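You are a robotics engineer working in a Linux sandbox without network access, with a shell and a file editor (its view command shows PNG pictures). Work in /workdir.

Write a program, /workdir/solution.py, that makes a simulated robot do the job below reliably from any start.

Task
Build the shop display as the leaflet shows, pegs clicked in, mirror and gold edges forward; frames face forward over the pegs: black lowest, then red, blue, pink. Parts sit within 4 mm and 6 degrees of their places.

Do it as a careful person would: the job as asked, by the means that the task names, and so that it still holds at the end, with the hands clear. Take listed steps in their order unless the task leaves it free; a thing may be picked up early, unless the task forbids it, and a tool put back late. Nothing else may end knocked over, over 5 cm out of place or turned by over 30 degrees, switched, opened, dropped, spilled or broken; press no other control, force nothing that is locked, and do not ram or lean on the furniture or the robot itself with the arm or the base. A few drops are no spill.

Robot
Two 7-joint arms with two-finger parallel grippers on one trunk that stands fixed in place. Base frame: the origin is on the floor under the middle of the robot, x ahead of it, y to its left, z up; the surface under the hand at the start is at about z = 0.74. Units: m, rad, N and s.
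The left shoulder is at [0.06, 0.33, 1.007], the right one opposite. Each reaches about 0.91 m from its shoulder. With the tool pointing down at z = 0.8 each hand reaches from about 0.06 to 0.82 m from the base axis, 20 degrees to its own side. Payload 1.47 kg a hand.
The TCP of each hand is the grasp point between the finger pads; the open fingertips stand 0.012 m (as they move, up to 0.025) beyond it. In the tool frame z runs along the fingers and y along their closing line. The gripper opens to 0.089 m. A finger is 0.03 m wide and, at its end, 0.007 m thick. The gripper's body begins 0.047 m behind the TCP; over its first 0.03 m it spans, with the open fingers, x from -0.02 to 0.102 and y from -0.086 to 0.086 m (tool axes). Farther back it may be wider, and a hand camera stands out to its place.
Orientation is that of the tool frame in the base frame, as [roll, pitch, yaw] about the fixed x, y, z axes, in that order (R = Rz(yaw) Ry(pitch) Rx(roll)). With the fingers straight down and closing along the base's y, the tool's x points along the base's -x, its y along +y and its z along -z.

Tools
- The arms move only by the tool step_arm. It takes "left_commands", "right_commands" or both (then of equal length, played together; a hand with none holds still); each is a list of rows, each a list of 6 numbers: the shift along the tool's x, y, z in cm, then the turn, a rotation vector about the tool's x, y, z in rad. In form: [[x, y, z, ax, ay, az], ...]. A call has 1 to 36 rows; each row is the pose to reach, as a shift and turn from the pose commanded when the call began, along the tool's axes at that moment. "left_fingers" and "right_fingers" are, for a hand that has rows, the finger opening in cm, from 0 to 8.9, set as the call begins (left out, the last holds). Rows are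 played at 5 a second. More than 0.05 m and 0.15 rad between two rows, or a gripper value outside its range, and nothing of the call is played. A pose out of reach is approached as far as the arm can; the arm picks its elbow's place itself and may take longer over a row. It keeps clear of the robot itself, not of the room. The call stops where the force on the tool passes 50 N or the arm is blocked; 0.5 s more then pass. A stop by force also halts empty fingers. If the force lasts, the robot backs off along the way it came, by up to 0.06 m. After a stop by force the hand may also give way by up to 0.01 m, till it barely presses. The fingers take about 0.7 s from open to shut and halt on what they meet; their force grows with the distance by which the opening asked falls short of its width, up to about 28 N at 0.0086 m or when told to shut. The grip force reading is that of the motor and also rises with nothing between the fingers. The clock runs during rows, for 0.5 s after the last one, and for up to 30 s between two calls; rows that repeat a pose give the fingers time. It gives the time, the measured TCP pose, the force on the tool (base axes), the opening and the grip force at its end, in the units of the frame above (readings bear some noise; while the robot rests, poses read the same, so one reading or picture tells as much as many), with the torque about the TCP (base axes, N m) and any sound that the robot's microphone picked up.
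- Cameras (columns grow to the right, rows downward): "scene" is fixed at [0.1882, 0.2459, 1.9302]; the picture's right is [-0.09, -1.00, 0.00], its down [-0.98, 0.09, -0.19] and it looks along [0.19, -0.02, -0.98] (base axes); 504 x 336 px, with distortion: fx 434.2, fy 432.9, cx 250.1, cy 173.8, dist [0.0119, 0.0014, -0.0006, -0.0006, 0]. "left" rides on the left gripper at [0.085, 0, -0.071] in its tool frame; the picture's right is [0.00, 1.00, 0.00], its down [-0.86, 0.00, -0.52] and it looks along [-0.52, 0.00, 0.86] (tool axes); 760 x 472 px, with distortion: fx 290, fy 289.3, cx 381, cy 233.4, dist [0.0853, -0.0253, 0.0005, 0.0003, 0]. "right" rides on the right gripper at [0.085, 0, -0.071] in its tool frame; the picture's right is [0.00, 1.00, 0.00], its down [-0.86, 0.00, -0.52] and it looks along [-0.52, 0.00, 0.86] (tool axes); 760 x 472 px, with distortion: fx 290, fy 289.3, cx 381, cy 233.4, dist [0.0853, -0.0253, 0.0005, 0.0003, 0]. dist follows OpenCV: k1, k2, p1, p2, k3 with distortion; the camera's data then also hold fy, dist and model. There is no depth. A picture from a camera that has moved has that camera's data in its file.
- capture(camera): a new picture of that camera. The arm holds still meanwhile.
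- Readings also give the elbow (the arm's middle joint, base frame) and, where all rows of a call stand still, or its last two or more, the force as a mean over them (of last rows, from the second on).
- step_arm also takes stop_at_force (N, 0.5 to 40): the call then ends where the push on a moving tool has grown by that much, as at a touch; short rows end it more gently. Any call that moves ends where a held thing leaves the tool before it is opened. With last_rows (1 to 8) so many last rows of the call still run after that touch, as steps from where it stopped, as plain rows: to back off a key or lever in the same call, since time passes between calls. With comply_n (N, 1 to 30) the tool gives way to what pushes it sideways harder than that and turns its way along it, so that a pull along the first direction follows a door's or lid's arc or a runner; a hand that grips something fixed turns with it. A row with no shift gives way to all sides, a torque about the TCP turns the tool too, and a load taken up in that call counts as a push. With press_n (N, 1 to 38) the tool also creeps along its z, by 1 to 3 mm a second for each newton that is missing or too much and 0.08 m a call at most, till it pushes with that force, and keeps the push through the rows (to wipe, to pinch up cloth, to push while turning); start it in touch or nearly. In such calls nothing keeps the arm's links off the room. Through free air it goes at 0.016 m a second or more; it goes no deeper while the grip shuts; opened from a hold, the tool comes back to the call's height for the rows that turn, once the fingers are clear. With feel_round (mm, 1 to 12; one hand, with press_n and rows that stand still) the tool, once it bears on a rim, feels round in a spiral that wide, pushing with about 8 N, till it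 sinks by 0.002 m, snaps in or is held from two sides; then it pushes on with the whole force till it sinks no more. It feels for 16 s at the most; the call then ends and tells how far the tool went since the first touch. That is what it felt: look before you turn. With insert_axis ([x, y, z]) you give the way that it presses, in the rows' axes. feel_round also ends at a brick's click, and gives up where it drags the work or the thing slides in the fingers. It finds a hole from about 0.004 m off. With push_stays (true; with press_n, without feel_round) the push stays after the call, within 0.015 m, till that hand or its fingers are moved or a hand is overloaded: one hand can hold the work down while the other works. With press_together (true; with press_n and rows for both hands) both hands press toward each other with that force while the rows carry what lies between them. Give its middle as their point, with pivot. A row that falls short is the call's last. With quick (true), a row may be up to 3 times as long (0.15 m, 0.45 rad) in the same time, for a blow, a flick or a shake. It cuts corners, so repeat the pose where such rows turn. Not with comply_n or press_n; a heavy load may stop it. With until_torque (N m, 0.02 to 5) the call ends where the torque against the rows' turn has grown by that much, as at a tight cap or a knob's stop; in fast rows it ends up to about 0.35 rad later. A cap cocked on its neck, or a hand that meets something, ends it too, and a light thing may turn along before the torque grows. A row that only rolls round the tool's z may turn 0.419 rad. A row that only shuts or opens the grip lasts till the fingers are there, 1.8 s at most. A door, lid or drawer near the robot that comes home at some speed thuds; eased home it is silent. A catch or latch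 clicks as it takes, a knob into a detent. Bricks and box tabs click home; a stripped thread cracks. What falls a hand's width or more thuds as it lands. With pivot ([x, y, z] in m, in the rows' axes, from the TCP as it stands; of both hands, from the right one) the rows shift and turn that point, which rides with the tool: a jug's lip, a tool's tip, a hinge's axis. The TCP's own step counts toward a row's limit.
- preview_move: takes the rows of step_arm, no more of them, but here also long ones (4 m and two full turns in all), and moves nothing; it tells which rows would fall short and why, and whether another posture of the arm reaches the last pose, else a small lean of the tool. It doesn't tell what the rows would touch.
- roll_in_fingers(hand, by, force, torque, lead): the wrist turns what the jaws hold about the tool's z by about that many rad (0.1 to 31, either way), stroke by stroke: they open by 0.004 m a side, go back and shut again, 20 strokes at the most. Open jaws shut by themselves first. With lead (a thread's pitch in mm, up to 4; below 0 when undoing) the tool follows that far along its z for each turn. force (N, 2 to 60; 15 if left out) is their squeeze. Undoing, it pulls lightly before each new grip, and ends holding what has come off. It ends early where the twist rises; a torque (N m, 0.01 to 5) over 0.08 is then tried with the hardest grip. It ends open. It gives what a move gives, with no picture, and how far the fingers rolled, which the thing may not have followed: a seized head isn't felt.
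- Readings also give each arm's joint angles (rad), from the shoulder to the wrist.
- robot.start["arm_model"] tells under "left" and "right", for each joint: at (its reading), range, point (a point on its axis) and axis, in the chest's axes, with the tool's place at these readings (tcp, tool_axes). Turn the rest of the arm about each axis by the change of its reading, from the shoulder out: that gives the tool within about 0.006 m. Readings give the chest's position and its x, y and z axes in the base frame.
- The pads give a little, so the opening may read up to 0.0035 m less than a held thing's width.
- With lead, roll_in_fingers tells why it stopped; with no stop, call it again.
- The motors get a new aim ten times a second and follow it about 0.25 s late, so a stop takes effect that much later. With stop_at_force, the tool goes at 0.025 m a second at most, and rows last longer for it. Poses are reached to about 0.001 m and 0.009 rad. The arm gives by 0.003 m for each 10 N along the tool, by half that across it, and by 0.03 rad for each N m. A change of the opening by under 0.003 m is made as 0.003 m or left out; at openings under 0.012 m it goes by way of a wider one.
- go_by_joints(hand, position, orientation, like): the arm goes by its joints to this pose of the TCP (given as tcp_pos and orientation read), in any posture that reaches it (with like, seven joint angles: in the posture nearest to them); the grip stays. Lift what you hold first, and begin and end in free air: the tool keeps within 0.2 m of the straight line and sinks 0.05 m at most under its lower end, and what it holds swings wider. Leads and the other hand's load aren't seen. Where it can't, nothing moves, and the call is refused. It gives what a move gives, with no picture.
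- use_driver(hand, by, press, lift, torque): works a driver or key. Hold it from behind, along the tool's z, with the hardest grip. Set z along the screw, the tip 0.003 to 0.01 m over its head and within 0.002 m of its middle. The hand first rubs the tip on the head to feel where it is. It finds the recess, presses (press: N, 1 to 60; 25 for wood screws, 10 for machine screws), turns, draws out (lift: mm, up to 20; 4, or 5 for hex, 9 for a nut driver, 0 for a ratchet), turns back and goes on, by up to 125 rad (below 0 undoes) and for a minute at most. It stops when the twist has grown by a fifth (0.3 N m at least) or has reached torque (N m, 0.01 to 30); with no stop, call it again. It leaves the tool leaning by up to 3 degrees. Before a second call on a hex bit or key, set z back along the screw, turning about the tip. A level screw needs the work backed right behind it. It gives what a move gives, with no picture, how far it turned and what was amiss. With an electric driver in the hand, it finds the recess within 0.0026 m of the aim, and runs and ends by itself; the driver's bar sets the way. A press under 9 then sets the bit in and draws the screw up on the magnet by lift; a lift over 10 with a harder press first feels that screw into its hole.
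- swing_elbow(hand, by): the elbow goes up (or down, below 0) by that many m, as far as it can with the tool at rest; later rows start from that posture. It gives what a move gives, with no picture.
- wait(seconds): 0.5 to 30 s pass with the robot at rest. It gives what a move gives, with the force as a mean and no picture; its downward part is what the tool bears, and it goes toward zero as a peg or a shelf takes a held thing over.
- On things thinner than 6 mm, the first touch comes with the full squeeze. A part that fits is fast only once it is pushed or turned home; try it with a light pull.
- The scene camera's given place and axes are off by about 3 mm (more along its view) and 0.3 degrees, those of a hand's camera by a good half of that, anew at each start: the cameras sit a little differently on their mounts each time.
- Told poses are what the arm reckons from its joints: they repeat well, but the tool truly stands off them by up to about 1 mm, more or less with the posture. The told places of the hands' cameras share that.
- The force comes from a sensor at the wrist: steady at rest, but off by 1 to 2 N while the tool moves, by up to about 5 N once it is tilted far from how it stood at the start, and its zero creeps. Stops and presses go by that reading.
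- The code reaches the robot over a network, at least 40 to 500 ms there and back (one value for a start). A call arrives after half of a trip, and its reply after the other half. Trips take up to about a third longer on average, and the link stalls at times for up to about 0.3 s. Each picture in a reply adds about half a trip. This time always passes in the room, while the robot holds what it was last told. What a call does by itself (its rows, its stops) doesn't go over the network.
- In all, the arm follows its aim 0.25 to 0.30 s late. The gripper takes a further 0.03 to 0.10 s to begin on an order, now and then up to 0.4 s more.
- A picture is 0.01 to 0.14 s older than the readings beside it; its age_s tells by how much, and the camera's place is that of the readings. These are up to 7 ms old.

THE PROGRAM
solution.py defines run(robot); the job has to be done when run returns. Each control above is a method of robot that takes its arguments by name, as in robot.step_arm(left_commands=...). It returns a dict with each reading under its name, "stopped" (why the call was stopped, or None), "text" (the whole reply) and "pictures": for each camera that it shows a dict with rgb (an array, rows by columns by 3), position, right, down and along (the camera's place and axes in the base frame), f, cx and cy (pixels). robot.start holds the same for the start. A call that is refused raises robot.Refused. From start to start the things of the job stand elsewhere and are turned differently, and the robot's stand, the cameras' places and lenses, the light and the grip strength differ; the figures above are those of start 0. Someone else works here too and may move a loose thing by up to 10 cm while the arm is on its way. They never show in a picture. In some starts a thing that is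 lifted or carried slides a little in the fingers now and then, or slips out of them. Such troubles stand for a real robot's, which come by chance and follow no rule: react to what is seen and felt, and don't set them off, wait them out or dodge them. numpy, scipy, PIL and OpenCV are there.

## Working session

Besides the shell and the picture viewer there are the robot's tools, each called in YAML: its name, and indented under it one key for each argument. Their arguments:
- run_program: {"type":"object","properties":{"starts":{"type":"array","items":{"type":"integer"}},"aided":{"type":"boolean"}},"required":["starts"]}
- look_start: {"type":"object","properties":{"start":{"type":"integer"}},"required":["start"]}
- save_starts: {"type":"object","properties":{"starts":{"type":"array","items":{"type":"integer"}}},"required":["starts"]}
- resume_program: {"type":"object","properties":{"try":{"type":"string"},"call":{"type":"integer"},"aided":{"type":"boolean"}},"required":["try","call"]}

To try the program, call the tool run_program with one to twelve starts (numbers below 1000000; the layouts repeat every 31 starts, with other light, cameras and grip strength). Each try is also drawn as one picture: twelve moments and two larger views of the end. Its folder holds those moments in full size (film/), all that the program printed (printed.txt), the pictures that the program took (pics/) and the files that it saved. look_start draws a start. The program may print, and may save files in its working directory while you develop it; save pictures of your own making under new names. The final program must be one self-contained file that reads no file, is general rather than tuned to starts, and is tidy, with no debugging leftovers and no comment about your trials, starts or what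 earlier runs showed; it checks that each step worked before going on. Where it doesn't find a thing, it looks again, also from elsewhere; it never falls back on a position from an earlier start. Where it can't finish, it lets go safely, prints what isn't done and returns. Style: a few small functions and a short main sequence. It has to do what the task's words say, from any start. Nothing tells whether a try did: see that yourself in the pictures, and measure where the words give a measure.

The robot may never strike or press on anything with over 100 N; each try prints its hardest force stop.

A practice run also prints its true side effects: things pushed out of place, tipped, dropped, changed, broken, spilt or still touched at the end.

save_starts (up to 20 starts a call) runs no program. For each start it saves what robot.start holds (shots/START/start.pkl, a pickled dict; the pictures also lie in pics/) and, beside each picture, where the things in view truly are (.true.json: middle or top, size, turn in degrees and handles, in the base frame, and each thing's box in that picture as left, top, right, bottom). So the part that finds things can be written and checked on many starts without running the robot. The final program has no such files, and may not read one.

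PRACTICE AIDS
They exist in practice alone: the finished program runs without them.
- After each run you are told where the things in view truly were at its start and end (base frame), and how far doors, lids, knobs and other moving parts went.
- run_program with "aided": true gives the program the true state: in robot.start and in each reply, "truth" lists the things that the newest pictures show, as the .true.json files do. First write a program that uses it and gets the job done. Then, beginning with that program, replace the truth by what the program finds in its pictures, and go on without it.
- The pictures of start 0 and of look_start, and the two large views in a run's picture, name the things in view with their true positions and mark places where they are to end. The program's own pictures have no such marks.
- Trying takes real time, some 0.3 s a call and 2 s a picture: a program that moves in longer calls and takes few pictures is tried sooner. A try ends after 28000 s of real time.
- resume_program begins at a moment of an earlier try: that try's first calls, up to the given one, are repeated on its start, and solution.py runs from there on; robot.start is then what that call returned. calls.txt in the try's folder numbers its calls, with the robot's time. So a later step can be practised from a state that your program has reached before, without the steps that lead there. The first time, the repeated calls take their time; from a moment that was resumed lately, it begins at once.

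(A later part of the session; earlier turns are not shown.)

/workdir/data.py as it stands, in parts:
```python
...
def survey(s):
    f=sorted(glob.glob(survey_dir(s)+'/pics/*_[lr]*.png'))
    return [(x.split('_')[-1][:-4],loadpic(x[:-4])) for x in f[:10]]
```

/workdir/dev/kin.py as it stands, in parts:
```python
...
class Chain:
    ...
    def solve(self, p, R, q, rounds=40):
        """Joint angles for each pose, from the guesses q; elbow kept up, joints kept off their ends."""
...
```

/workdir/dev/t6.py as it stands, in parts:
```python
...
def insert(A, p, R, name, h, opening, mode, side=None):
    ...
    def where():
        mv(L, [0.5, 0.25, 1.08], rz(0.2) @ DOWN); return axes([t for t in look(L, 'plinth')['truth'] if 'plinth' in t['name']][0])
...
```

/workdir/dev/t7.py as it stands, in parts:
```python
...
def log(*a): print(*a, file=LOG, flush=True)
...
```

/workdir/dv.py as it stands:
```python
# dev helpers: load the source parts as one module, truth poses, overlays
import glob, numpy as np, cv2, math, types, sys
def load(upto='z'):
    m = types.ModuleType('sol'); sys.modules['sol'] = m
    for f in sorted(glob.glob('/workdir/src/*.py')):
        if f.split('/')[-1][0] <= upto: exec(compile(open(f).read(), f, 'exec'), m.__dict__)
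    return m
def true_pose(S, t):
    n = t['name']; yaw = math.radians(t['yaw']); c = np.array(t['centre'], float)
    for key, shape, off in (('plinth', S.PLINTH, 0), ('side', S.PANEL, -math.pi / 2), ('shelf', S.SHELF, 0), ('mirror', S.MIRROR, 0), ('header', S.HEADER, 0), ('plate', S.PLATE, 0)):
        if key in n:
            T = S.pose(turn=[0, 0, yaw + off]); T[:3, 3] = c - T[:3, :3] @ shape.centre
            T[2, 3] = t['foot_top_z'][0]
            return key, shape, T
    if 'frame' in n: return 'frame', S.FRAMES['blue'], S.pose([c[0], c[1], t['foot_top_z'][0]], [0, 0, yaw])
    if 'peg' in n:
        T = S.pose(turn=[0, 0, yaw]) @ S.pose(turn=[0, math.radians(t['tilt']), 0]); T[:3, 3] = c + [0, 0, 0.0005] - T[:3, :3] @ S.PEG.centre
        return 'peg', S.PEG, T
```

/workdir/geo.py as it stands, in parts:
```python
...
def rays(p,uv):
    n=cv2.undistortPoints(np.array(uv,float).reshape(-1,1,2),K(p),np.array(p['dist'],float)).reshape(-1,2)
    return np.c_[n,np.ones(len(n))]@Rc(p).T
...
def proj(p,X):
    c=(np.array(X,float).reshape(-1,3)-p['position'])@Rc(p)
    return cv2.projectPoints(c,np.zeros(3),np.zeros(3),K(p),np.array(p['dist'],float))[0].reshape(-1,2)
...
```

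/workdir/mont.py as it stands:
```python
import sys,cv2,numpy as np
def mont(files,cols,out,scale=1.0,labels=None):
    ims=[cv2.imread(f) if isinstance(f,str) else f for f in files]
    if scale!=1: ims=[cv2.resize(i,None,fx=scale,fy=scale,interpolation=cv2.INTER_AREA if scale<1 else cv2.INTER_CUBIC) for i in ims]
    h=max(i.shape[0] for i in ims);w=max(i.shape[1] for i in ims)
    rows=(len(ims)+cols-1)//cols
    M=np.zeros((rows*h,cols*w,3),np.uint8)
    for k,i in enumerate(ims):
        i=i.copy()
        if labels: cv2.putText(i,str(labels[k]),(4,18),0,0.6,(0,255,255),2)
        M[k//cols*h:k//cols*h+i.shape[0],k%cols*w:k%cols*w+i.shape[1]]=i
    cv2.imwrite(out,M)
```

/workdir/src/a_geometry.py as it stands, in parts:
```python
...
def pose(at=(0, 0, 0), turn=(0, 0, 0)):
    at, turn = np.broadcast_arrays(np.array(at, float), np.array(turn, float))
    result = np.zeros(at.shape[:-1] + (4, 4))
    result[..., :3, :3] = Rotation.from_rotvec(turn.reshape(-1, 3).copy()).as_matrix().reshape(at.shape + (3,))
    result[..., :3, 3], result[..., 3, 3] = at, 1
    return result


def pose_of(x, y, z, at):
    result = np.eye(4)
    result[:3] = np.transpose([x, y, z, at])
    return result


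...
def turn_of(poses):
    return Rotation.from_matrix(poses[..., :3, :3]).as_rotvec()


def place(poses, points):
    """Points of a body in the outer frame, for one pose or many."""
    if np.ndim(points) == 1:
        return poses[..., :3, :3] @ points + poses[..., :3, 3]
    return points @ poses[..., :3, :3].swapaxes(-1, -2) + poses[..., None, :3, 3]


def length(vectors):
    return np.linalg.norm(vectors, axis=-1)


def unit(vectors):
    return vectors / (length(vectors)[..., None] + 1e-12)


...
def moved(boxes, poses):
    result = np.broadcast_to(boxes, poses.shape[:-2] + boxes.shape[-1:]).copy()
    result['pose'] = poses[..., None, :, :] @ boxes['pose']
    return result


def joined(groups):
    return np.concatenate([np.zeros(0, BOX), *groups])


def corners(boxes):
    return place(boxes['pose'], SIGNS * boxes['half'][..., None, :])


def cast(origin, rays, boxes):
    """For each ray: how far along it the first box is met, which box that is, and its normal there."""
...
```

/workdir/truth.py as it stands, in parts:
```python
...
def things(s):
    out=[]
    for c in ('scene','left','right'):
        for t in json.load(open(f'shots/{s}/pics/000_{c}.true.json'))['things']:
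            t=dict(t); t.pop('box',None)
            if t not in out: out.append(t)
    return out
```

View /workdir/view/a.png

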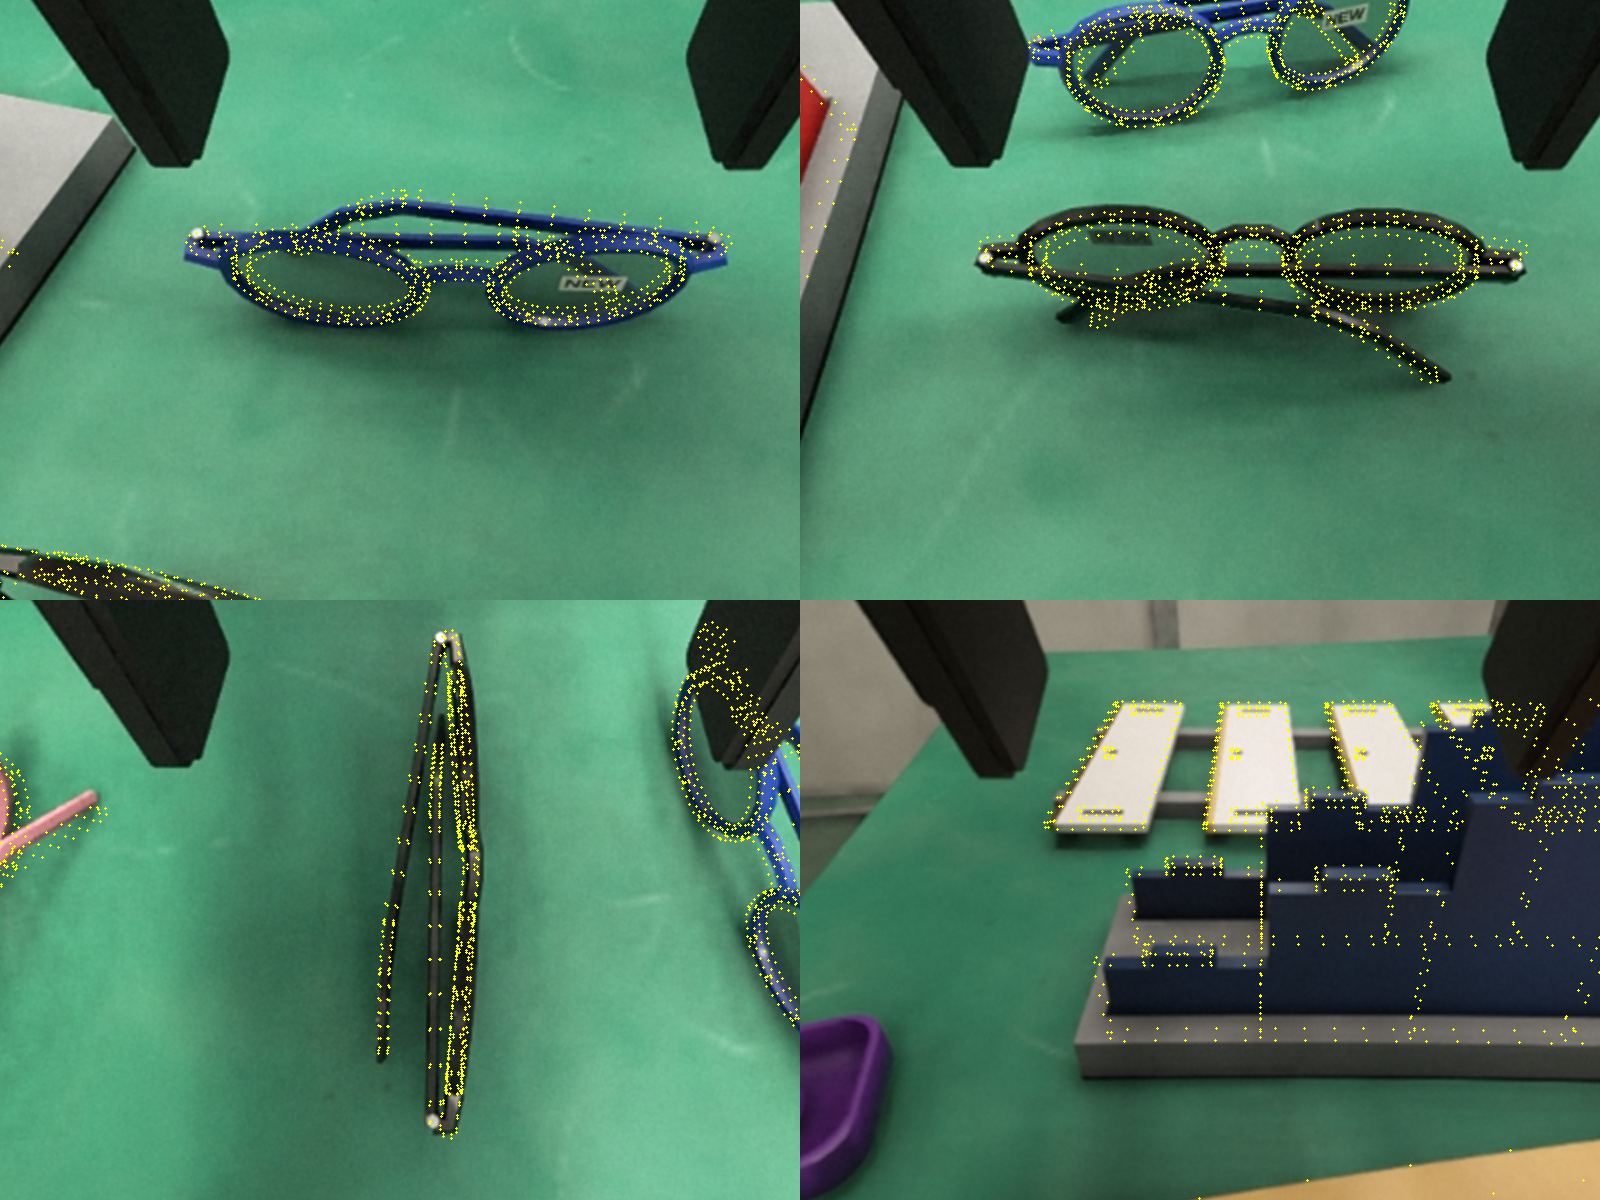

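```bash
cd /workdir && cat > /tmp/col.py <<'EOF'
import sys; sys.path.insert(0,'/workdir')
from dv import *; from geo import *; from truth import things; from data import survey; import pickle
S=load('a')
rng=np.random.default_rng(0)
def green(rgb):
    c=rgb[::4,::4].reshape(-1,3).astype(float)
    m=(c[:,1]>1.35*c[:,0])&(c[:,1]>1.05*c[:,2])&(c[:,1]>70)
    return c[m]
out={}; G=[]
for s in range(31):
    P=survey(s); T=[true_pose(S,t) for t in things(s)]
    gain={}
    for c in('left','right'):
        g=np.concatenate([green(p['rgb']) for k,p in P[2:] if k==c]); g=g[g[:,1]>np.median(g[:,1])]; m=np.median(g,0); G.append(m); gain[c]=m
    B=[S.moved(sh.boxes,t) for k,sh,t in T]; names=[k for k,sh,t in T for b in sh.boxes]
    pan=[t for k,sh,t in T if k=='side']; mir=[t for k,sh,t in T if k=='mirror']
    if len(pan)==2:
        t=pan[0].copy(); t[:3,3]=(pan[0][:3,3]+pan[1][:3,3])/2; t[2,3]=.74; B.append(S.moved(S.PANEL_RACK.boxes,t)); names.append('rack')
    if mir: t=mir[0].copy(); t[2,3]=.74; B.append(S.moved(S.MIRROR_RACK.boxes,t)); names.append('rack')
    B=S.joined(B); names=np.array(names)
    for c,p in P[2:]:
        pts=[S.place(t,sh.edges['at']+sh.edges['in']*(1 if k!='peg' else 5))[:150] for k,sh,t in T]
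        cc=(np.concatenate(pts)-p['position'])@Rc(p); ok=np.hypot(cc[:,0],cc[:,1])<1.5*cc[:,2]
        uv=np.r_[proj(p,np.concatenate(pts)[ok]),rng.random((2500,2))*[760,472]]
        uv=np.round(uv); uv=uv[(uv[:,0]>2)&(uv[:,0]<757)&(uv[:,1]>2)&(uv[:,1]<469)]
        uv=uv[(uv[:,1]<270)|(abs(uv[:,0]-380)<100)]
        lab=[]
        for d in([0,0],[1.5,0],[-1.5,0],[0,1.5],[0,-1.5]):
            r=rays(p,uv+d); t,i,n=S.cast(p['position'],r,B); hit=np.isfinite(t)
            lab.append(np.where(hit,np.char.add(np.char.add(names[i],':'),B['paint'][i]),'none'))
        lab=np.array(lab); same=(lab==lab[0]).all(0)|(np.char.startswith(lab[0],'frame'))|(lab[0]=='shelf:gold')
        g=onz(p,uv,0.74); L=np.where((lab[0]=='none')&(g[:,0]>0.42)&(g[:,0]<0.7)&(g[:,1]>-0.3)&(g[:,1]<0.7),'table',lab[0])
        col=p['rgb'][uv[:,1].astype(int),uv[:,0].astype(int)]
        for l in set(L[same]): out.setdefault(l,[]).append((s,c,gain[c],col[same&(L==l)]))
pickle.dump(out,open('/tmp/col.pkl','wb'))
G=np.array(G); print(G.mean(0),G.min(0),G.max(0),(G/G[:,1:2]).std(0))
EOF
time python3 /tmp/col.py
cat > /tmp/col2.py <<'EOF'
import pickle,numpy as np,cv2
out=pickle.load(open('/tmp/col.pkl','rb'))
for l in ('shelf:white','plinth:wood','rack:grey','side:navy'):
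    by={}
    for s,c,g,col in out[l]: by.setdefault((s,c),[g]).append(col)
    g=np.array([v[0] for v in by.values()]); m=np.array([np.median(np.concatenate(v[1:]),0) for v in by.values()])
    lg,lm=np.log(g),np.log(m)
    print(l,m.mean(0).round(),'raw sd',lm.std(0).round(3),'chroma',(lm-lm[:,1:2]).std(0).round(3),'norm',(lm-lg).std(0).round(3),((lm-lg)-(lm-lg)[:,1:2]).std(0).round(3),'slope',[round(np.polyfit(lg[:,k],lm[:,k],1)[0],2) for k in range(3)],[round(np.polyfit((lg-lg[:,1:2])[:,k],(lm-lm[:,1:2])[:,k],1)[0],2) for k in (0,2)])
EOF
python3 /tmp/col2.py
```

```text
[ 94.19354839 160.0483871  130.83064516] [ 64. 108.  82.] [128. 208. 174.] [0.0257744  0.         0.03065603]
shelf:white [235. 233. 227.] raw sd [0.113 0.098 0.11 ] chroma [0.035 0.    0.023] norm [0.153 0.107 0.133] [0.052 0.    0.032] slope [np.float64(0.25), np.float64(0.43), np.float64(0.37)] [np.float64(0.07), np.float64(0.32)]
plinth:wood [207. 169. 118.] raw sd [0.098 0.102 0.133] chroma [0.031 0.    0.047] norm [0.098 0.071 0.109] [0.041 0.    0.043] slope [np.float64(0.5), np.float64(0.68), np.float64(0.64)] [np.float64(0.31), np.float64(0.65)]
rack:grey [132. 128. 125.] raw sd [0.188 0.186 0.192] chroma [0.033 0.    0.03 ] norm [0.094 0.11  0.111] [0.038 0.    0.024] slope [np.float64(1.08), np.float64(1.25), np.float64(1.08)] [np.float64(0.42), np.float64(0.62)]
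side:navy [35. 50. 68.] raw sd [0.306 0.224 0.184] chroma [0.122 0.    0.104] norm [0.296 0.199 0.134] [0.13  0.    0.086] slope [np.float64(0.63), np.float64(0.86), np.float64(0.87)] [np.float64(0.01), np.float64(1.74)]
real	0m28.406s
user	0m50.754s
sys	0m2.384s
```

```bash
cd /workdir && cat > /tmp/col3.py <<'EOF'
import pickle,numpy as np,cv2
out=pickle.load(open('/tmp/col.pkl','rb'))
from mont import mont
ims=[];labs=[]
for l,v in sorted(out.items()):
    col=np.concatenate([x[3] for x in v]).astype(float); gn=np.concatenate([np.full(len(x[3]),x[2][1]) for x in v])
    if len(col)<300: continue
    k=np.random.permutation(len(col))[:6000]; col=col[k]; gn=gn[k]
    L=np.log(col+15); a=L[:,0]-L[:,1]; b=L[:,2]-L[:,1]; c=np.log(col.max(1)*160/gn+15)
    im=np.full((260,400,3),128,np.uint8); im[130,:260]=0; im[:,130]=0; im[:,260]=255
    for i in range(len(col)):
        cv2.circle(im,(int(130+a[i]*80),int(130-b[i]*80)),1,col[i][::-1].tolist(),-1)
        cv2.circle(im,(int(330+(a[i]-b[i])*35),int(260-(c[i]-2.7)*80)),1,col[i][::-1].tolist(),-1)
    ims.append(im); labs.append(l)
mont(ims,4,'view/a.png',1,labs)
EOF
PYTHONPATH=. python3 /tmp/col3.py
```

```text
Traceback (most recent call last):
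  File "/tmp/col3.py", line 1, in <module>
    import pickle,numpy as np,cv2
ModuleNotFoundError: No module named 'cv2'
```

View /workdir/view/a.png

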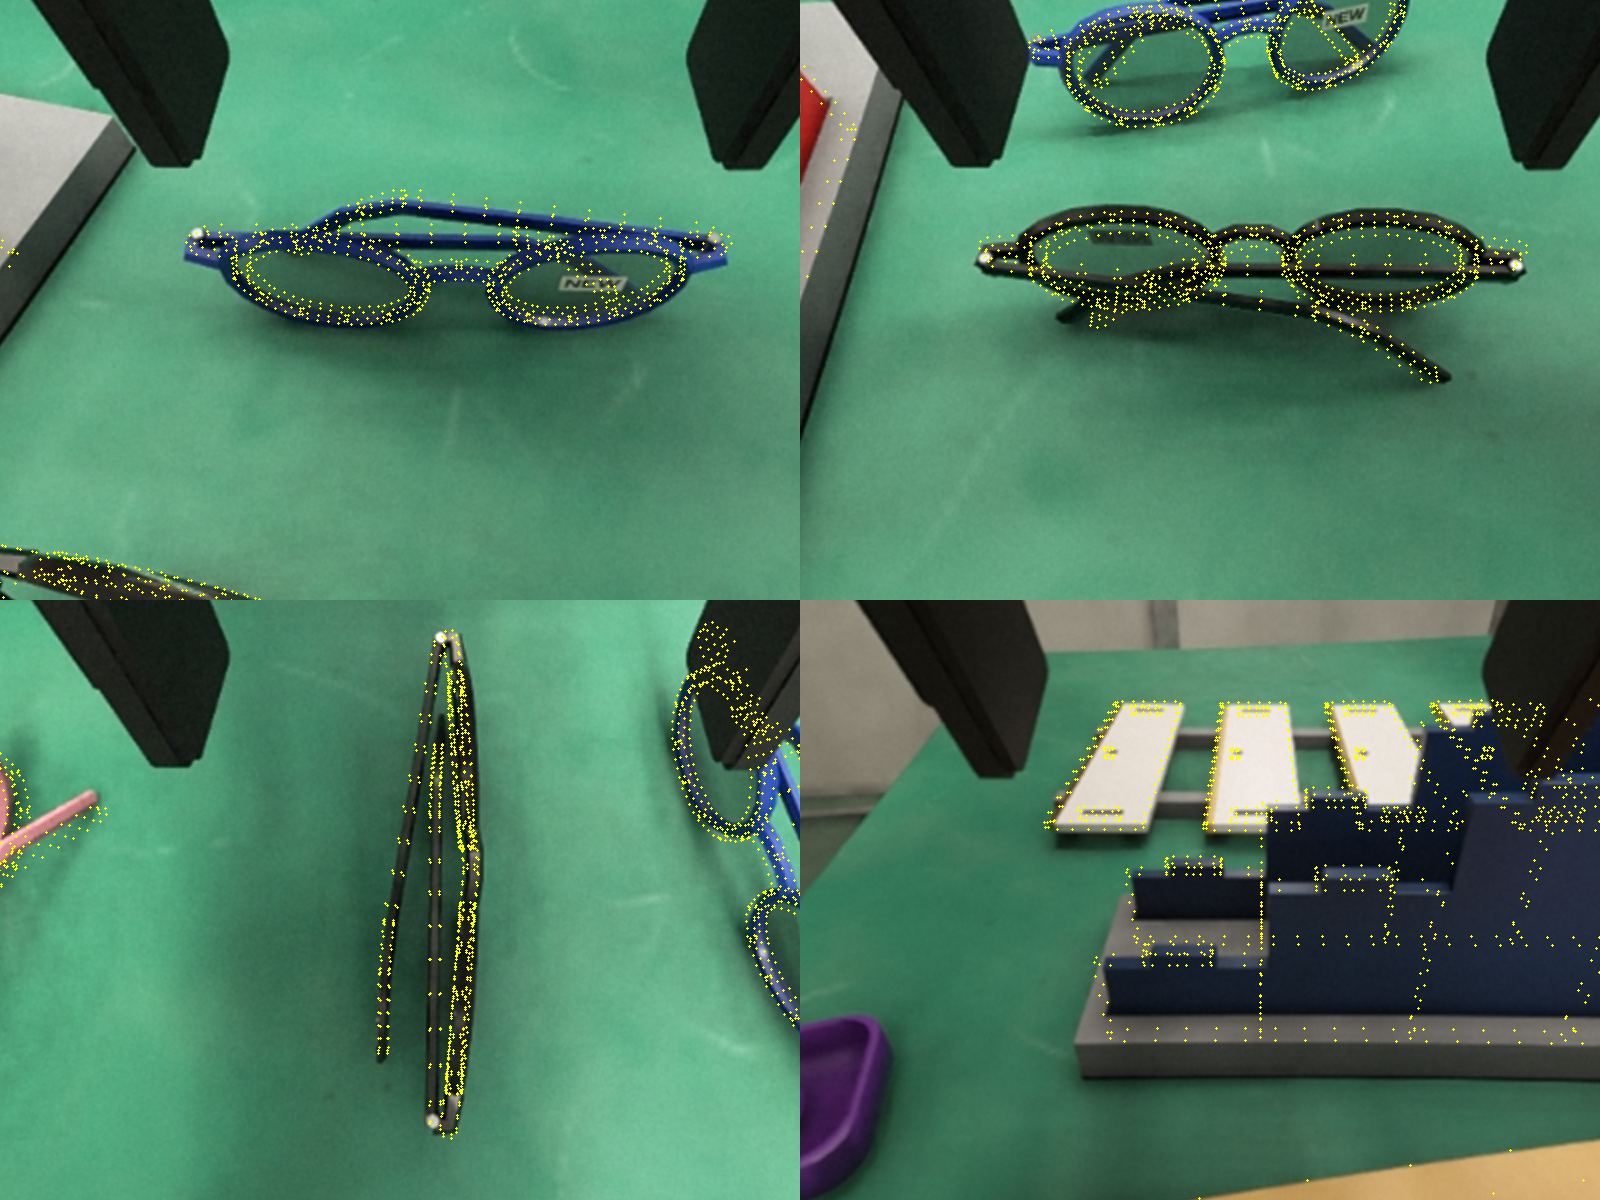

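```bash
cd /workdir && cat > /tmp/col3.py <<'EOF'
import sys; sys.path.insert(0,'/workdir')
import pickle,numpy as np,cv2
out=pickle.load(open('/tmp/col.pkl','rb'))
from mont import mont
ims=[];labs=[]
for l,v in sorted(out.items()):
    col=np.concatenate([x[3] for x in v]); gn=np.concatenate([np.full(len(x[3]),x[2][1]) for x in v])
    if len(col)<300 or l in('none',): continue
    k=np.random.permutation(len(col))[:7000]; col=col[k]; gn=gn[k]
    h=cv2.cvtColor((col[None]/255).astype('f4'),cv2.COLOR_RGB2HSV)[0]; h[:,2]*=(160/gn)**0.7
    im=np.full((215,520,3),100,np.uint8)
    for a in range(0,361,30): im[:,a]=130
    for a in range(0,201,20): im[10+a]=130
    for i in range(len(col)):
        im[int(210-h[i,1]*200),int((h[i,0]+60)%360)]=col[i][::-1]
        im[int(210-h[i,1]*200),int(380+min(h[i,2],1.3)*100)]=col[i][::-1]
    im[:,380]=255; im[:,480]=255; im[:,430]=160
    ims.append(im); labs.append(l)
    print(l,len(col),np.percentile(h,[3,50,97],axis=0).round(2).T.tolist())
mont(ims,3,'view/a.png',1,labs)
EOF
python3 /tmp/col3.py
```

```text
frame:blue 7000 [[2.8, 150.88, 355.08], [0.08, 0.34, 0.79], [0.13, 0.46, 0.84]]
header:teal 7000 [[151.03, 174.49, 183.83], [0.21, 0.56, 0.92], [0.16, 0.46, 0.78]]
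mirror:glass 4521 [[2.0, 195.0, 338.91], [0.02, 0.11, 0.82], [0.19, 0.44, 0.67]]
mirror:white 7000 [[22.1, 46.67, 188.57], [0.0, 0.09, 0.22], [0.56, 0.75, 1.02]]
peg:gold 7000 [[38.78, 48.23, 126.86], [0.16, 0.49, 0.84], [0.25, 0.61, 1.02]]
plate:red 7000 [[0.0, 3.4, 357.0], [0.2, 0.55, 0.86], [0.29, 0.63, 0.92]]
plinth:shade 7000 [[25.09, 30.51, 36.92], [0.38, 0.57, 1.0], [0.19, 0.45, 0.88]]
plinth:wood 7000 [[29.41, 34.74, 40.94], [0.31, 0.43, 0.58], [0.4, 0.82, 0.96]]
rack:grey 7000 [[0.0, 36.92, 330.0], [0.01, 0.06, 0.45], [0.18, 0.52, 0.76]]
shelf:gold 7000 [[34.55, 48.0, 97.89], [0.05, 0.38, 0.7], [0.21, 0.69, 1.07]]
shelf:shade 5731 [[25.71, 55.38, 147.92], [0.02, 0.1, 0.36], [0.13, 0.47, 1.0]]
shelf:white 7000 [[0.0, 45.0, 200.0], [0.0, 0.04, 0.15], [0.81, 0.97, 1.09]]
side:navy 7000 [[171.43, 217.06, 236.68], [0.06, 0.44, 0.7], [0.1, 0.26, 0.67]]
table 7000 [[115.7, 151.82, 164.21], [0.24, 0.41, 0.5], [0.28, 0.59, 0.7]]
```

View /workdir/view/a.png

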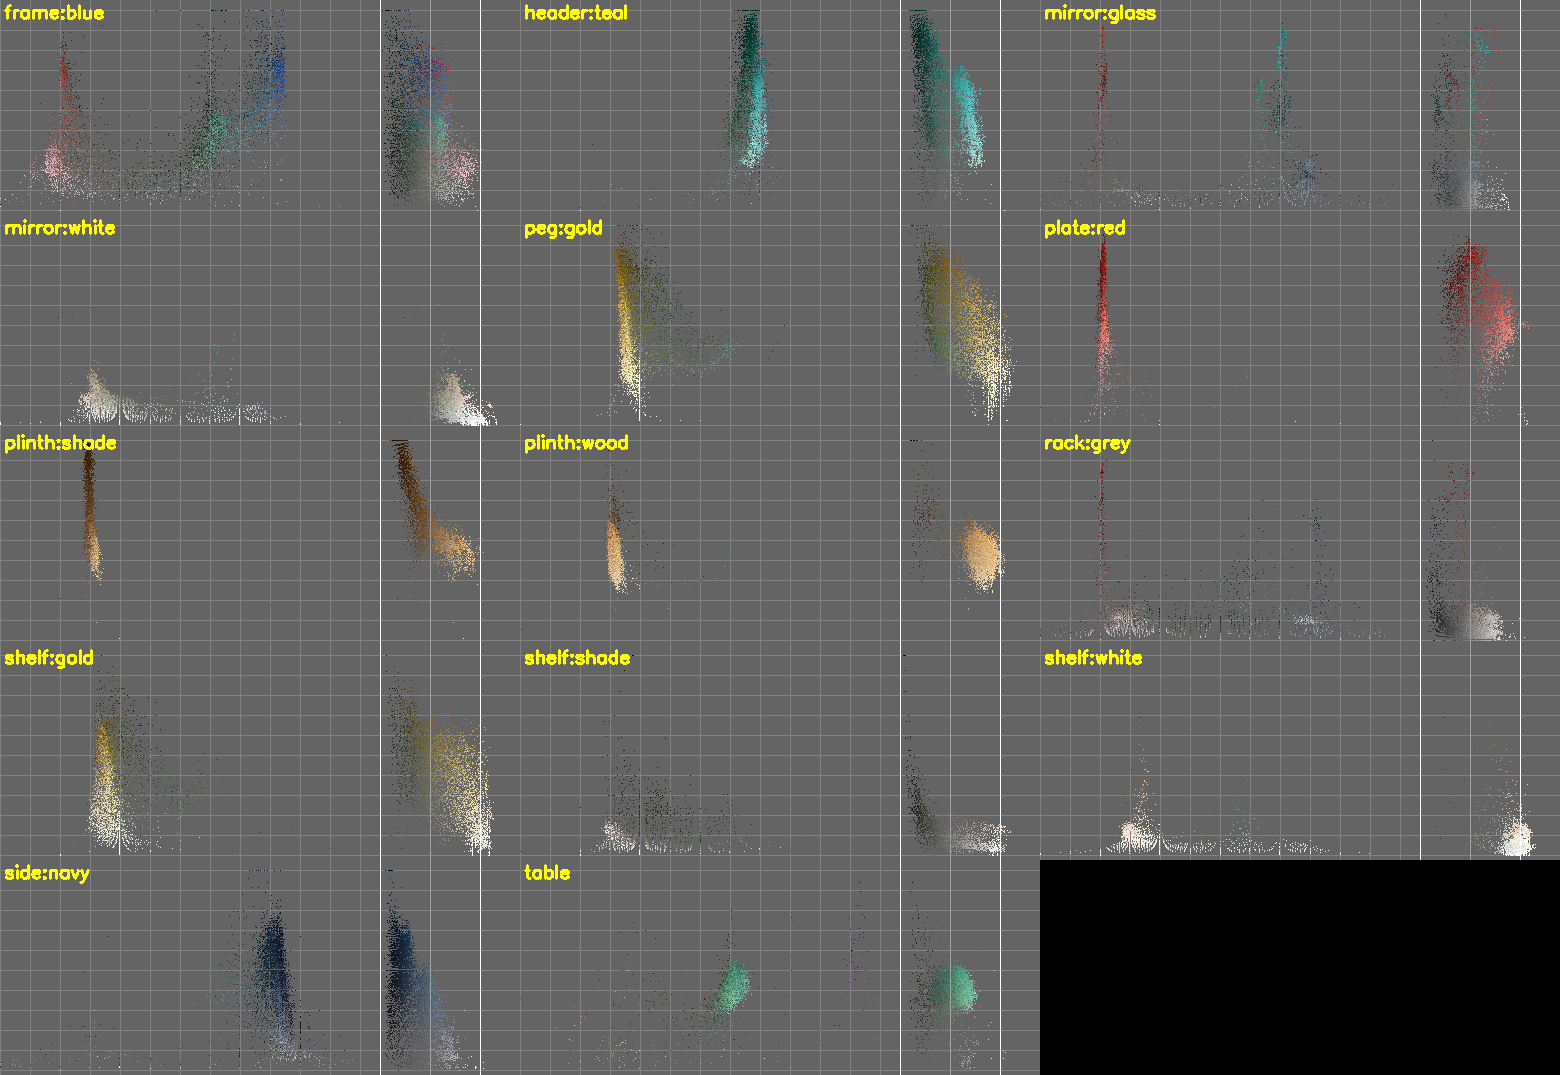

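```bash
cd /workdir && cat > src/b_vision.py <<'EOF'


# ---------------------------------------------------------------- seeing

ANY = (0, 360)
PAINTS = {  # hue in degrees, saturation, brightness
    'table': ((135, 161), (0.25, 0.7), (0.2, 2)), 'teal': ((167, 192), (0.3, 2), (0.12, 2)),
    'navy': ((195, 245), (0.17, 2), (0.06, 0.7)), 'blue': ((205, 250), (0.42, 2), (0.2, 2)),
    'red': ((-10, 14), (0.45, 2), (0.25, 2)), 'pink': ((-28, 12), (0.14, 0.46), (0.5, 2)),
    'gold': ((40, 75), (0.35, 2), (0.22, 2)), 'wood': ((24, 42), (0.28, 0.8), (0.25, 2)),
    'card': ((24, 46), (0.4, 0.9), (0.25, 2)), 'purple': ((262, 305), (0.35, 2), (0.12, 2)),
    'white': (ANY, (-1, 0.22), (0.6, 2)), 'grey': (ANY, (-1, 0.2), (0.17, 0.72)),
    'black': (ANY, (-1, 0.5), (-1, 0.24)), 'shade': (ANY, (-1, 2), (-1, 0.5)), 'glass': (ANY, (-1, 2), (-1, 0.55))}


class View:
    """A picture freed of its distortion, with the pose of its camera and the robot's boxes at that time."""

    def __init__(self, picture, camera, robot_boxes, gain):
        self.camera, self.robot_boxes, self.gain, self.known = camera, robot_boxes, gain, {}
        self.focal, self.middle = np.array([picture['f'], picture['fy']]), np.array([picture['cx'], picture['cy']])
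        lens = np.r_[np.c_[np.diag(self.focal), self.middle], [Z]]
        whole = np.dstack([picture['rgb'], np.full(picture['rgb'].shape[:2], 255)]).astype(np.uint8)
        flat = cv2.undistort(whole, lens, np.array(picture['dist'], float))
        self.rgb, self.valid = cv2.GaussianBlur(flat[..., :3], (0, 0), 0.6), flat[..., 3] == 255
        self.hsv = cv2.cvtColor(self.rgb, cv2.COLOR_RGB2HSV_FULL)

    def project(self, points):
        local = (points - self.camera[:3, 3]) @ self.camera[:3, :3]
        return local[..., :2] / np.maximum(local[..., 2:], 0.005) * self.focal + self.middle, local[..., 2]

    def rays(self, pixels):
        return np.c_[(pixels - self.middle) / self.focal, np.ones(len(pixels))] @ self.camera[:3, :3].T

    def likeness(self, paint):
        """How much each pixel looks like this paint, from 0 to 255."""
        if paint not in self.known:
            hue, saturation, brightness = PAINTS[paint]
            level = np.arange(256) / 255
            off = [np.abs((level * 359 - np.mean(hue) + 180) % 360 - 180) - np.ptp(hue) / 2 - 9 * (hue is ANY),
                   np.abs(level - np.mean(saturation)) - np.ptp(saturation) / 2,
                   np.abs(level * self.gain - np.mean(brightness)) - np.ptp(brightness) / 2]
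            table = np.clip(0.5 - np.transpose(off) / (8, 0.12, 0.12), 0, 1) * 255
            h, s, v = cv2.split(cv2.LUT(self.hsv, table[None].astype(np.uint8, order='C')))
            self.known[paint] = np.minimum(np.minimum(h, s), v) * self.valid
        return self.known[paint]

    def cover(self, boxes, margin=2):
        mask = np.zeros(self.valid.shape, np.uint8)
        for pixels, depth in zip(*self.project(corners(boxes))):
            if depth.max() > 0.005:
                cv2.fillConvexPoly(mask, cv2.convexHull(np.rint(pixels).astype(np.int32)), 1)
        return cv2.dilate(mask, np.ones((2 * margin + 1,) * 2, np.uint8))

    def evidence(self, paints, others):
        """Likeness to each paint, without the pixels that other things account for."""
        others = joined([others, self.robot_boxes])
        told = np.zeros(self.valid.shape, np.uint8)
        for paint in set(others['paint']):
            told = np.maximum(told, self.cover(others[others['paint'] == paint]) * self.likeness(paint))
        return np.array([cv2.subtract(self.likeness(paint), told) for paint in paints])


def sample(image, pixels):
    return cv2.remap(image, pixels.astype('f4'), None, cv2.INTER_LINEAR)


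@dataclass
class Play:
    """How far a thing may be off: within a plane (shift, turn) and out of it (lift, tilt)."""
    shift: float
    turn: float
    lift: float = 1 * MM
    tilt: float = 0.004
    normal: np.ndarray = field(default_factory=Z.copy)

    def spread(self):
        along, zero = np.outer(self.normal, self.normal), np.zeros((3, 3))
        across = np.eye(3) - along
        return np.block([[self.shift * across + self.lift * along, zero], [zero, self.turn * along + self.tilt * across]])


def nudged(poses, pivot, steps):
    centre = place(poses, pivot)
    return pose(centre + steps[..., :3], steps[..., 3:]) @ pose(-centre) @ poses


class Search:
    """Finds the pose that puts a shape's paints inside its edges, and not outside them."""

    def __init__(self, shape, views, others):
        edges = shape.edges[shape.edges['paint'] != 'glass'][:160]
        paints, self.paint = np.unique(edges['paint'], return_inverse=True)
        self.shape, self.views = shape, views
        self.points = np.stack([edges['at'] + edges['in'], edges['at'] + edges['out'] * max(2.5 * MM, shape.size / 40)], 1)
        self.sharp = [view.evidence(paints, others) for view in views]
        self.soft = [np.array([cv2.blur(layer, (7, 7)) for layer in layers]) for layers in self.sharp]

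    def score(self, poses, images, count=160):
        points = place(poses, self.points[:count].reshape(-1, 3)).astype('f4')
        total = np.zeros(len(poses))
        for view, layers in zip(self.views, images):
            pixels = view.project(points)[0].astype(int)
            u, v = np.clip(pixels[..., 0], 0, layers.shape[2] - 1), np.clip(pixels[..., 1], 0, layers.shape[1] - 1)
            values = layers[np.repeat(self.paint[:count], 2), v, u]
            total += (values[:, ::2].mean(1) - 0.7 * values[:, 1::2].mean(1)) / 255
        return total / len(self.views)

    def guesses(self, resting):
        """Poses like the resting ones, turned anyhow, with a point of the shape on a pixel of its paint."""
        main = np.bincount(self.paint).argmax()
        found = []
        for view, layers in zip(self.views, self.sharp):
            pixels = np.argwhere(layers[main] > 128)[:, ::-1]
            if len(pixels):
                count = 16000 // len(self.views)
                poses = pose(turn=np.outer(RANDOM.uniform(0, 2 * math.pi, count), Z)) @ RANDOM.choice(resting, count)
                own = RANDOM.choice(self.points[self.paint == main, 0], count)
                own = np.einsum('nij,nj->ni', poses[:, :3, :3], own) + poses[:, :3, 3]
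                rays = view.rays(RANDOM.choice(pixels, count))
                spots = view.camera[:3, 3] + rays * ((own[:, 2] - view.camera[2, 3]) / np.minimum(rays[:, 2], -0.01))[:, None]
                poses[:, :3, 3] += spots - own
                found.append(poses[(np.abs(spots[:, :2] - (0.6, 0.2)) < (0.5, 0.75)).all(1)])
        return np.concatenate(found + [resting[:1]])

    def climb(self, poses, play, keep=24):
        """The best poses reached from these by ever smaller random steps, best first."""
        for count, share in ((16, 2500), (60, keep)):
            poses = poses[np.argsort(-self.score(poses, self.soft, count))[:share]]
        for stage in range(9):
            steps = RANDOM.normal(size=(len(poses), 20 + 5 * stage, 6)) @ play.spread() * 0.68 ** stage
            steps[:, 0] = 0
            tries = nudged(poses[:, None], self.shape.centre, steps)
            scores = self.score(tries.reshape(-1, 4, 4), self.soft if stage < 5 else self.sharp, 60 + 12 * stage)
            scores = scores.reshape(len(poses), -1)
            order = np.argsort(-scores.max(1))[:max(3, int(len(poses) * 0.7))]
            poses = tries[order, scores.argmax(1)[order]]
        return poses


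class Outline:
    """The edges of a shape that show in a view, and what lies on their two sides."""

    def __init__(self, view, shape, where, others):
        edges = shape.edges[:900]
        points = place(where, edges['at'])
        pixels, depth = view.project(points)
        along, out = (view.project(place(where, edges['at'] + 1e-4 * edges[way]))[0] - pixels for way in ('along', 'out'))
        normals = unit(along[:, ::-1] * (1, -1))
        normals *= np.where((normals * out).sum(1) < 0, -1, 1)[:, None]
        keep = (depth > 0.03) & (length(along) > 0.006 / np.maximum(depth, 0.03))
        keep &= sample(view.valid.astype('f4'), pixels[:, None] + normals[:, None] * [[-4], [4]]).min(1) > 0.9
        boxes = joined([moved(shape.boxes, where), others, view.robot_boxes])
        origin = view.camera[:3, 3]
        keep[keep] = cast(origin, view.rays(pixels[keep]), boxes)[0] > depth[keep] - 0.8 * MM
        pixels, normals, depth = pixels[keep], normals[keep], depth[keep]
        paint, own, upness, hidden = [], [], [], False
        for side in (-1.2, 1.2):
            far, which, normal = cast(origin, view.rays(pixels + side * normals), boxes)
            paint.append(np.where(np.isinf(far), 'table', boxes['paint'][which]))
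            own.append(np.isfinite(far) & (which < len(shape.boxes)))
            upness.append(np.where(np.isinf(far), 1, normal[:, 2]))
            hidden = hidden | (~own[-1] & (far < depth - 2 * MM))
        same, step = paint[0] == paint[1], upness[0] - upness[1]
        shows = own[0] & ~hidden & (~same | (np.abs(step) > 0.6))
        self.view, self.at, self.normals = view, edges['at'][keep][shows], normals[shows]
        self.inner, self.outer = paint[0][shows], np.where(own[1], paint[1], '')[shows]
        self.crease = (same * np.sign(step))[shows]

    def measure(self, where, reach):
        """For each edge point: the pixel where the edge is seen, and how clearly."""
        view, offsets = self.view, np.arange(-2 * reach - 3, 2 * reach + 4) / 2
        pixels = view.project(place(where, self.at))[0]
        lines = pixels[:, None] + self.normals[:, None] * offsets[:, None]
        colours = sample(view.rgb, lines).astype(float)
        slope = length(colours[:, 4:-2] - colours[:, 2:-4])
        darkens = np.sign(colours[:, :-6].sum(2) - colours[:, 6:].sum(2))
        fits = np.zeros_like(slope)
        for paint in set(self.inner) | set(self.outer) - {''}:
            like = sample(view.likeness(paint), lines) / 255
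            before, after = like[:, :-6], like[:, 6:]
            crease = self.crease[:, None]
            inner = np.where(crease == 0, before - after, (darkens == crease) * np.minimum(before, after) * 0.6)
            fits = np.maximum(fits, (self.inner == paint)[:, None] * inner)
            fits = np.maximum(fits, (self.outer == paint)[:, None] * (crease == 0) * (after - before))
        offsets = offsets[3:-3]
        best = (np.sqrt(slope) * fits * np.exp(-(offsets / reach) ** 2)).argmax(1)
        centre, each = offsets[best], np.arange(len(best))
        for _ in range(3):
            weights = slope ** 2 * np.exp(-(offsets - centre[:, None]) ** 2 / 1.5) + 1e-9
            centre = weights @ offsets / weights.sum(1)
        clear = np.minimum(1, 2 * fits[each, best]) * np.clip(slope[each, best] / 6 - 0.5, 0, 1)
        return pixels + self.normals * centre[:, None], clear

    def errors(self, where, seen, pivot):
        """How far the seen edges are from the shape's, and how that changes with a small step of the shape."""
        view, points = self.view, place(where, self.at)
        pixels, depth = view.project(points)
        by_shift = np.c_[self.normals * view.focal, -(self.normals * (pixels - view.middle)).sum(1)] / depth[:, None]
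        by_shift = by_shift @ view.camera[:3, :3].T
        return ((seen - pixels) * self.normals).sum(1), np.c_[by_shift, np.cross(points - place(where, pivot), by_shift)]


@dataclass
class Fit:
    pose: np.ndarray
    share: float = 0.0
    matched: float = 0.0
    expected: int = 0


def fit(shape, views, others, start, play, guess=None, pivot=None):
    """Lays the shape's edges on those in the views, keeping within the play about the guess."""
    where, guess = start, start if guess is None else guess
    pivot, stiffness = shape.centre if pivot is None else pivot, inverse(play.spread() @ play.spread())
    for reach in (7, 4, 3, 3):
        outlines = [o for o in (Outline(view, shape, where, others) for view in views) if len(o.at) > 3]
        if not outlines:
            return Fit(start)
        seen, clear = zip(*(o.measure(where, reach) for o in outlines))
        clear = np.concatenate(clear)
        for scale in np.geomspace(reach * 0.7, reach * 0.3, 5):
            errors, slopes = map(np.concatenate, zip(*(o.errors(where, s, pivot) for o, s in zip(outlines, seen))))
            weights = clear / (1 + (errors / scale) ** 2) ** 2
            weights *= 6 * min(1, 60 / (weights.sum() + 1e-9))
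            off = np.r_[place(where, pivot) - place(guess, pivot), turn_of(where @ inverse(guess))]
            step = np.linalg.solve(slopes.T * weights @ slopes + stiffness, slopes.T @ (weights * errors) - stiffness @ off)
            where = nudged(where, pivot, step)
    matched = (clear * np.exp(-(errors / 1.3) ** 2)).sum()
    return Fit(where, matched / (len(clear) + 4), matched, len(clear))
EOF
cat >> dv.py <<'EOF'
def green_level(pics):
    c = np.concatenate([p['rgb'][::4, ::4].reshape(-1, 3) for p in pics]).astype(float)
    m = (c[:, 1] > 1.35 * c[:, 0]) & (c[:, 1] > 1.05 * c[:, 2]) & (c[:, 1] > 60)
    return np.percentile(c[m, 1], 75)
def cam_pose(S, p): return S.pose_of(p['right'], p['down'], p['along'], p['position'])
def overlay(S, v, items, others=None, sc=2, reach=3):
    im = cv2.resize(v.rgb[:, :, ::-1].copy(), None, fx=sc, fy=sc, interpolation=cv2.INTER_CUBIC)
    pt = lambda u: tuple(np.round(((u + 0.5) * sc - 0.5) * 16).astype(int))
    for shape, T in items:
        o = S.Outline(v, shape, T, S.joined([]) if others is None else others)
        if len(o.at) < 1: continue
        seen, clear = o.measure(T, reach); px = v.project(S.place(T, o.at))[0]
        for a, b, c in zip(px, seen, clear):
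            cv2.circle(im, pt(a), 16, (0, 255, 255) if c > 0.3 else (0, 0, 255), -1, cv2.LINE_AA, 4)
            if c > 0.3: cv2.line(im, pt(a), pt(b), (255, 0, 255), 1, cv2.LINE_AA, 4)
    return im[::-1, ::-1].copy()
EOF
cat > /tmp/f.py <<'EOF'
import sys; sys.path.insert(0,'/workdir')
from dv import *; from geo import *; from data import survey; from mont import mont
S=load('b')
P=survey(0)+survey(7)
ims=[]
for c,p in (P[2],P[7],P[13],P[16]):
    v=S.View(p,cam_pose(S,p),S.joined([]),1.0)
    ims.append(cv2.resize(np.clip(v.rgb[::-1,::-1,::-1][0:230,100:660].astype(float)*2,0,255).astype('u1'),None,fx=1.4,fy=1.4))
mont(ims,2,'view/a.png')
print(P[2][1].keys())
R=np.array([P[2][1][k] for k in('right','down','along')]); print(R@R.T, P[2][1]['position'],R)
import pickle; st=pickle.load(open('shots/0/start.pkl','rb')); print({k:(v if k!='rgb' else v.shape) for k,v in st['pictures']['left'].items()}); print(st['left_tcp_pos'],st['left_orientation'],st['arm_model']['left']); print(st.keys())
EOF
python3 /tmp/f.py
```

```text
dict_keys(['position', 'right', 'down', 'along', 'f', 'cx', 'cy', 'fy', 'dist', 'model', 'age_s', 'rgb'])
[[ 1.00000804e+00 -3.62200000e-05  2.93000000e-05]
 [-3.62200000e-05  9.99892530e-01 -4.53700000e-05]
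 [ 2.93000000e-05 -4.53700000e-05  9.99882350e-01]] [0.4766 0.1838 1.1706] [[-0.2     0.9798 -0.    ]
 [ 0.8384  0.1711  0.5174]
 [ 0.5069  0.1035 -0.8557]]
{'position': array([0.3579, 0.2211, 1.1148]), 'right': array([7.e-04, 1.e+00, 2.e-04]), 'down': array([ 8.548e-01, -7.000e-04,  5.188e-01]), 'along': array([ 5.188e-01, -2.000e-04, -8.548e-01]), 'f': 290.0, 'cx': 381.0, 'cy': 233.4, 'fy': 289.3, 'dist': array([ 0.0853, -0.0253,  0.0005,  0.0003,  0.    ]), 'model': 'radial', 'age_s': 0.042, 'rgb': (472, 760, 3)}
[0.443, 0.2205, 1.0448] [-3.141, 0.0, -3.142] {'at': [1.23011, -0.41783, -0.79186, 2.09003, -0.30002, 1.3631, -2.59513], 'range': [[-3.05433, 3.05433], [-2.02458, 2.05949], [-3.05433, 3.05433], [-0.05236, 3.15905], [-3.05433, 3.05433], [-1.65806, 3.10669], [-3.05433, 3.05433]], 'point': [[0.06, 0.33, 0.0], [0.06, 0.33, 0.0], [0.0203, 0.442, 0.2678], [0.0668, 0.4228, 0.2828], [0.378, 0.2602, 0.2847], [0.378, 0.2602, 0.2847], [0.4429, 0.2207, 0.1877]], 'axis': [[0.0, 0.0, -1.0], [0.9425, 0.3342, 0.0], [0.1356, -0.3824, -0.914], [0.4447, 0.8478, -0.2888], [-0.836, 0.5086, 0.206], [0.5199, 0.8542, 0.0005], [-0.0004, -0.0003, 1.0]], 'slides': [False, False, False, False, False, False, False], 'tcp': [0.443, 0.2207, 0.0379], 'tool_axes': [[-1.0, 0.0003, -0.0004], [0.0003, 1.0, 0.0003], [0.0004, 0.0003, -1.0]]}
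dict_keys(['stopped', 'text', 'clock', 'left_tcp_pos', 'left_orientation', 'left_force', 'left_moment', 'left_gripper_width', 'left_gripper_force', 'left_joint angles', 'left_elbow', 'right_tcp_pos', 'right_orientation', 'right_force', 'right_moment', 'right_gripper_width', 'right_gripper_force', 'right_joint angles', 'right_elbow', 'chest position', 'chest axes', 'pictures', 'arm_model'])
```

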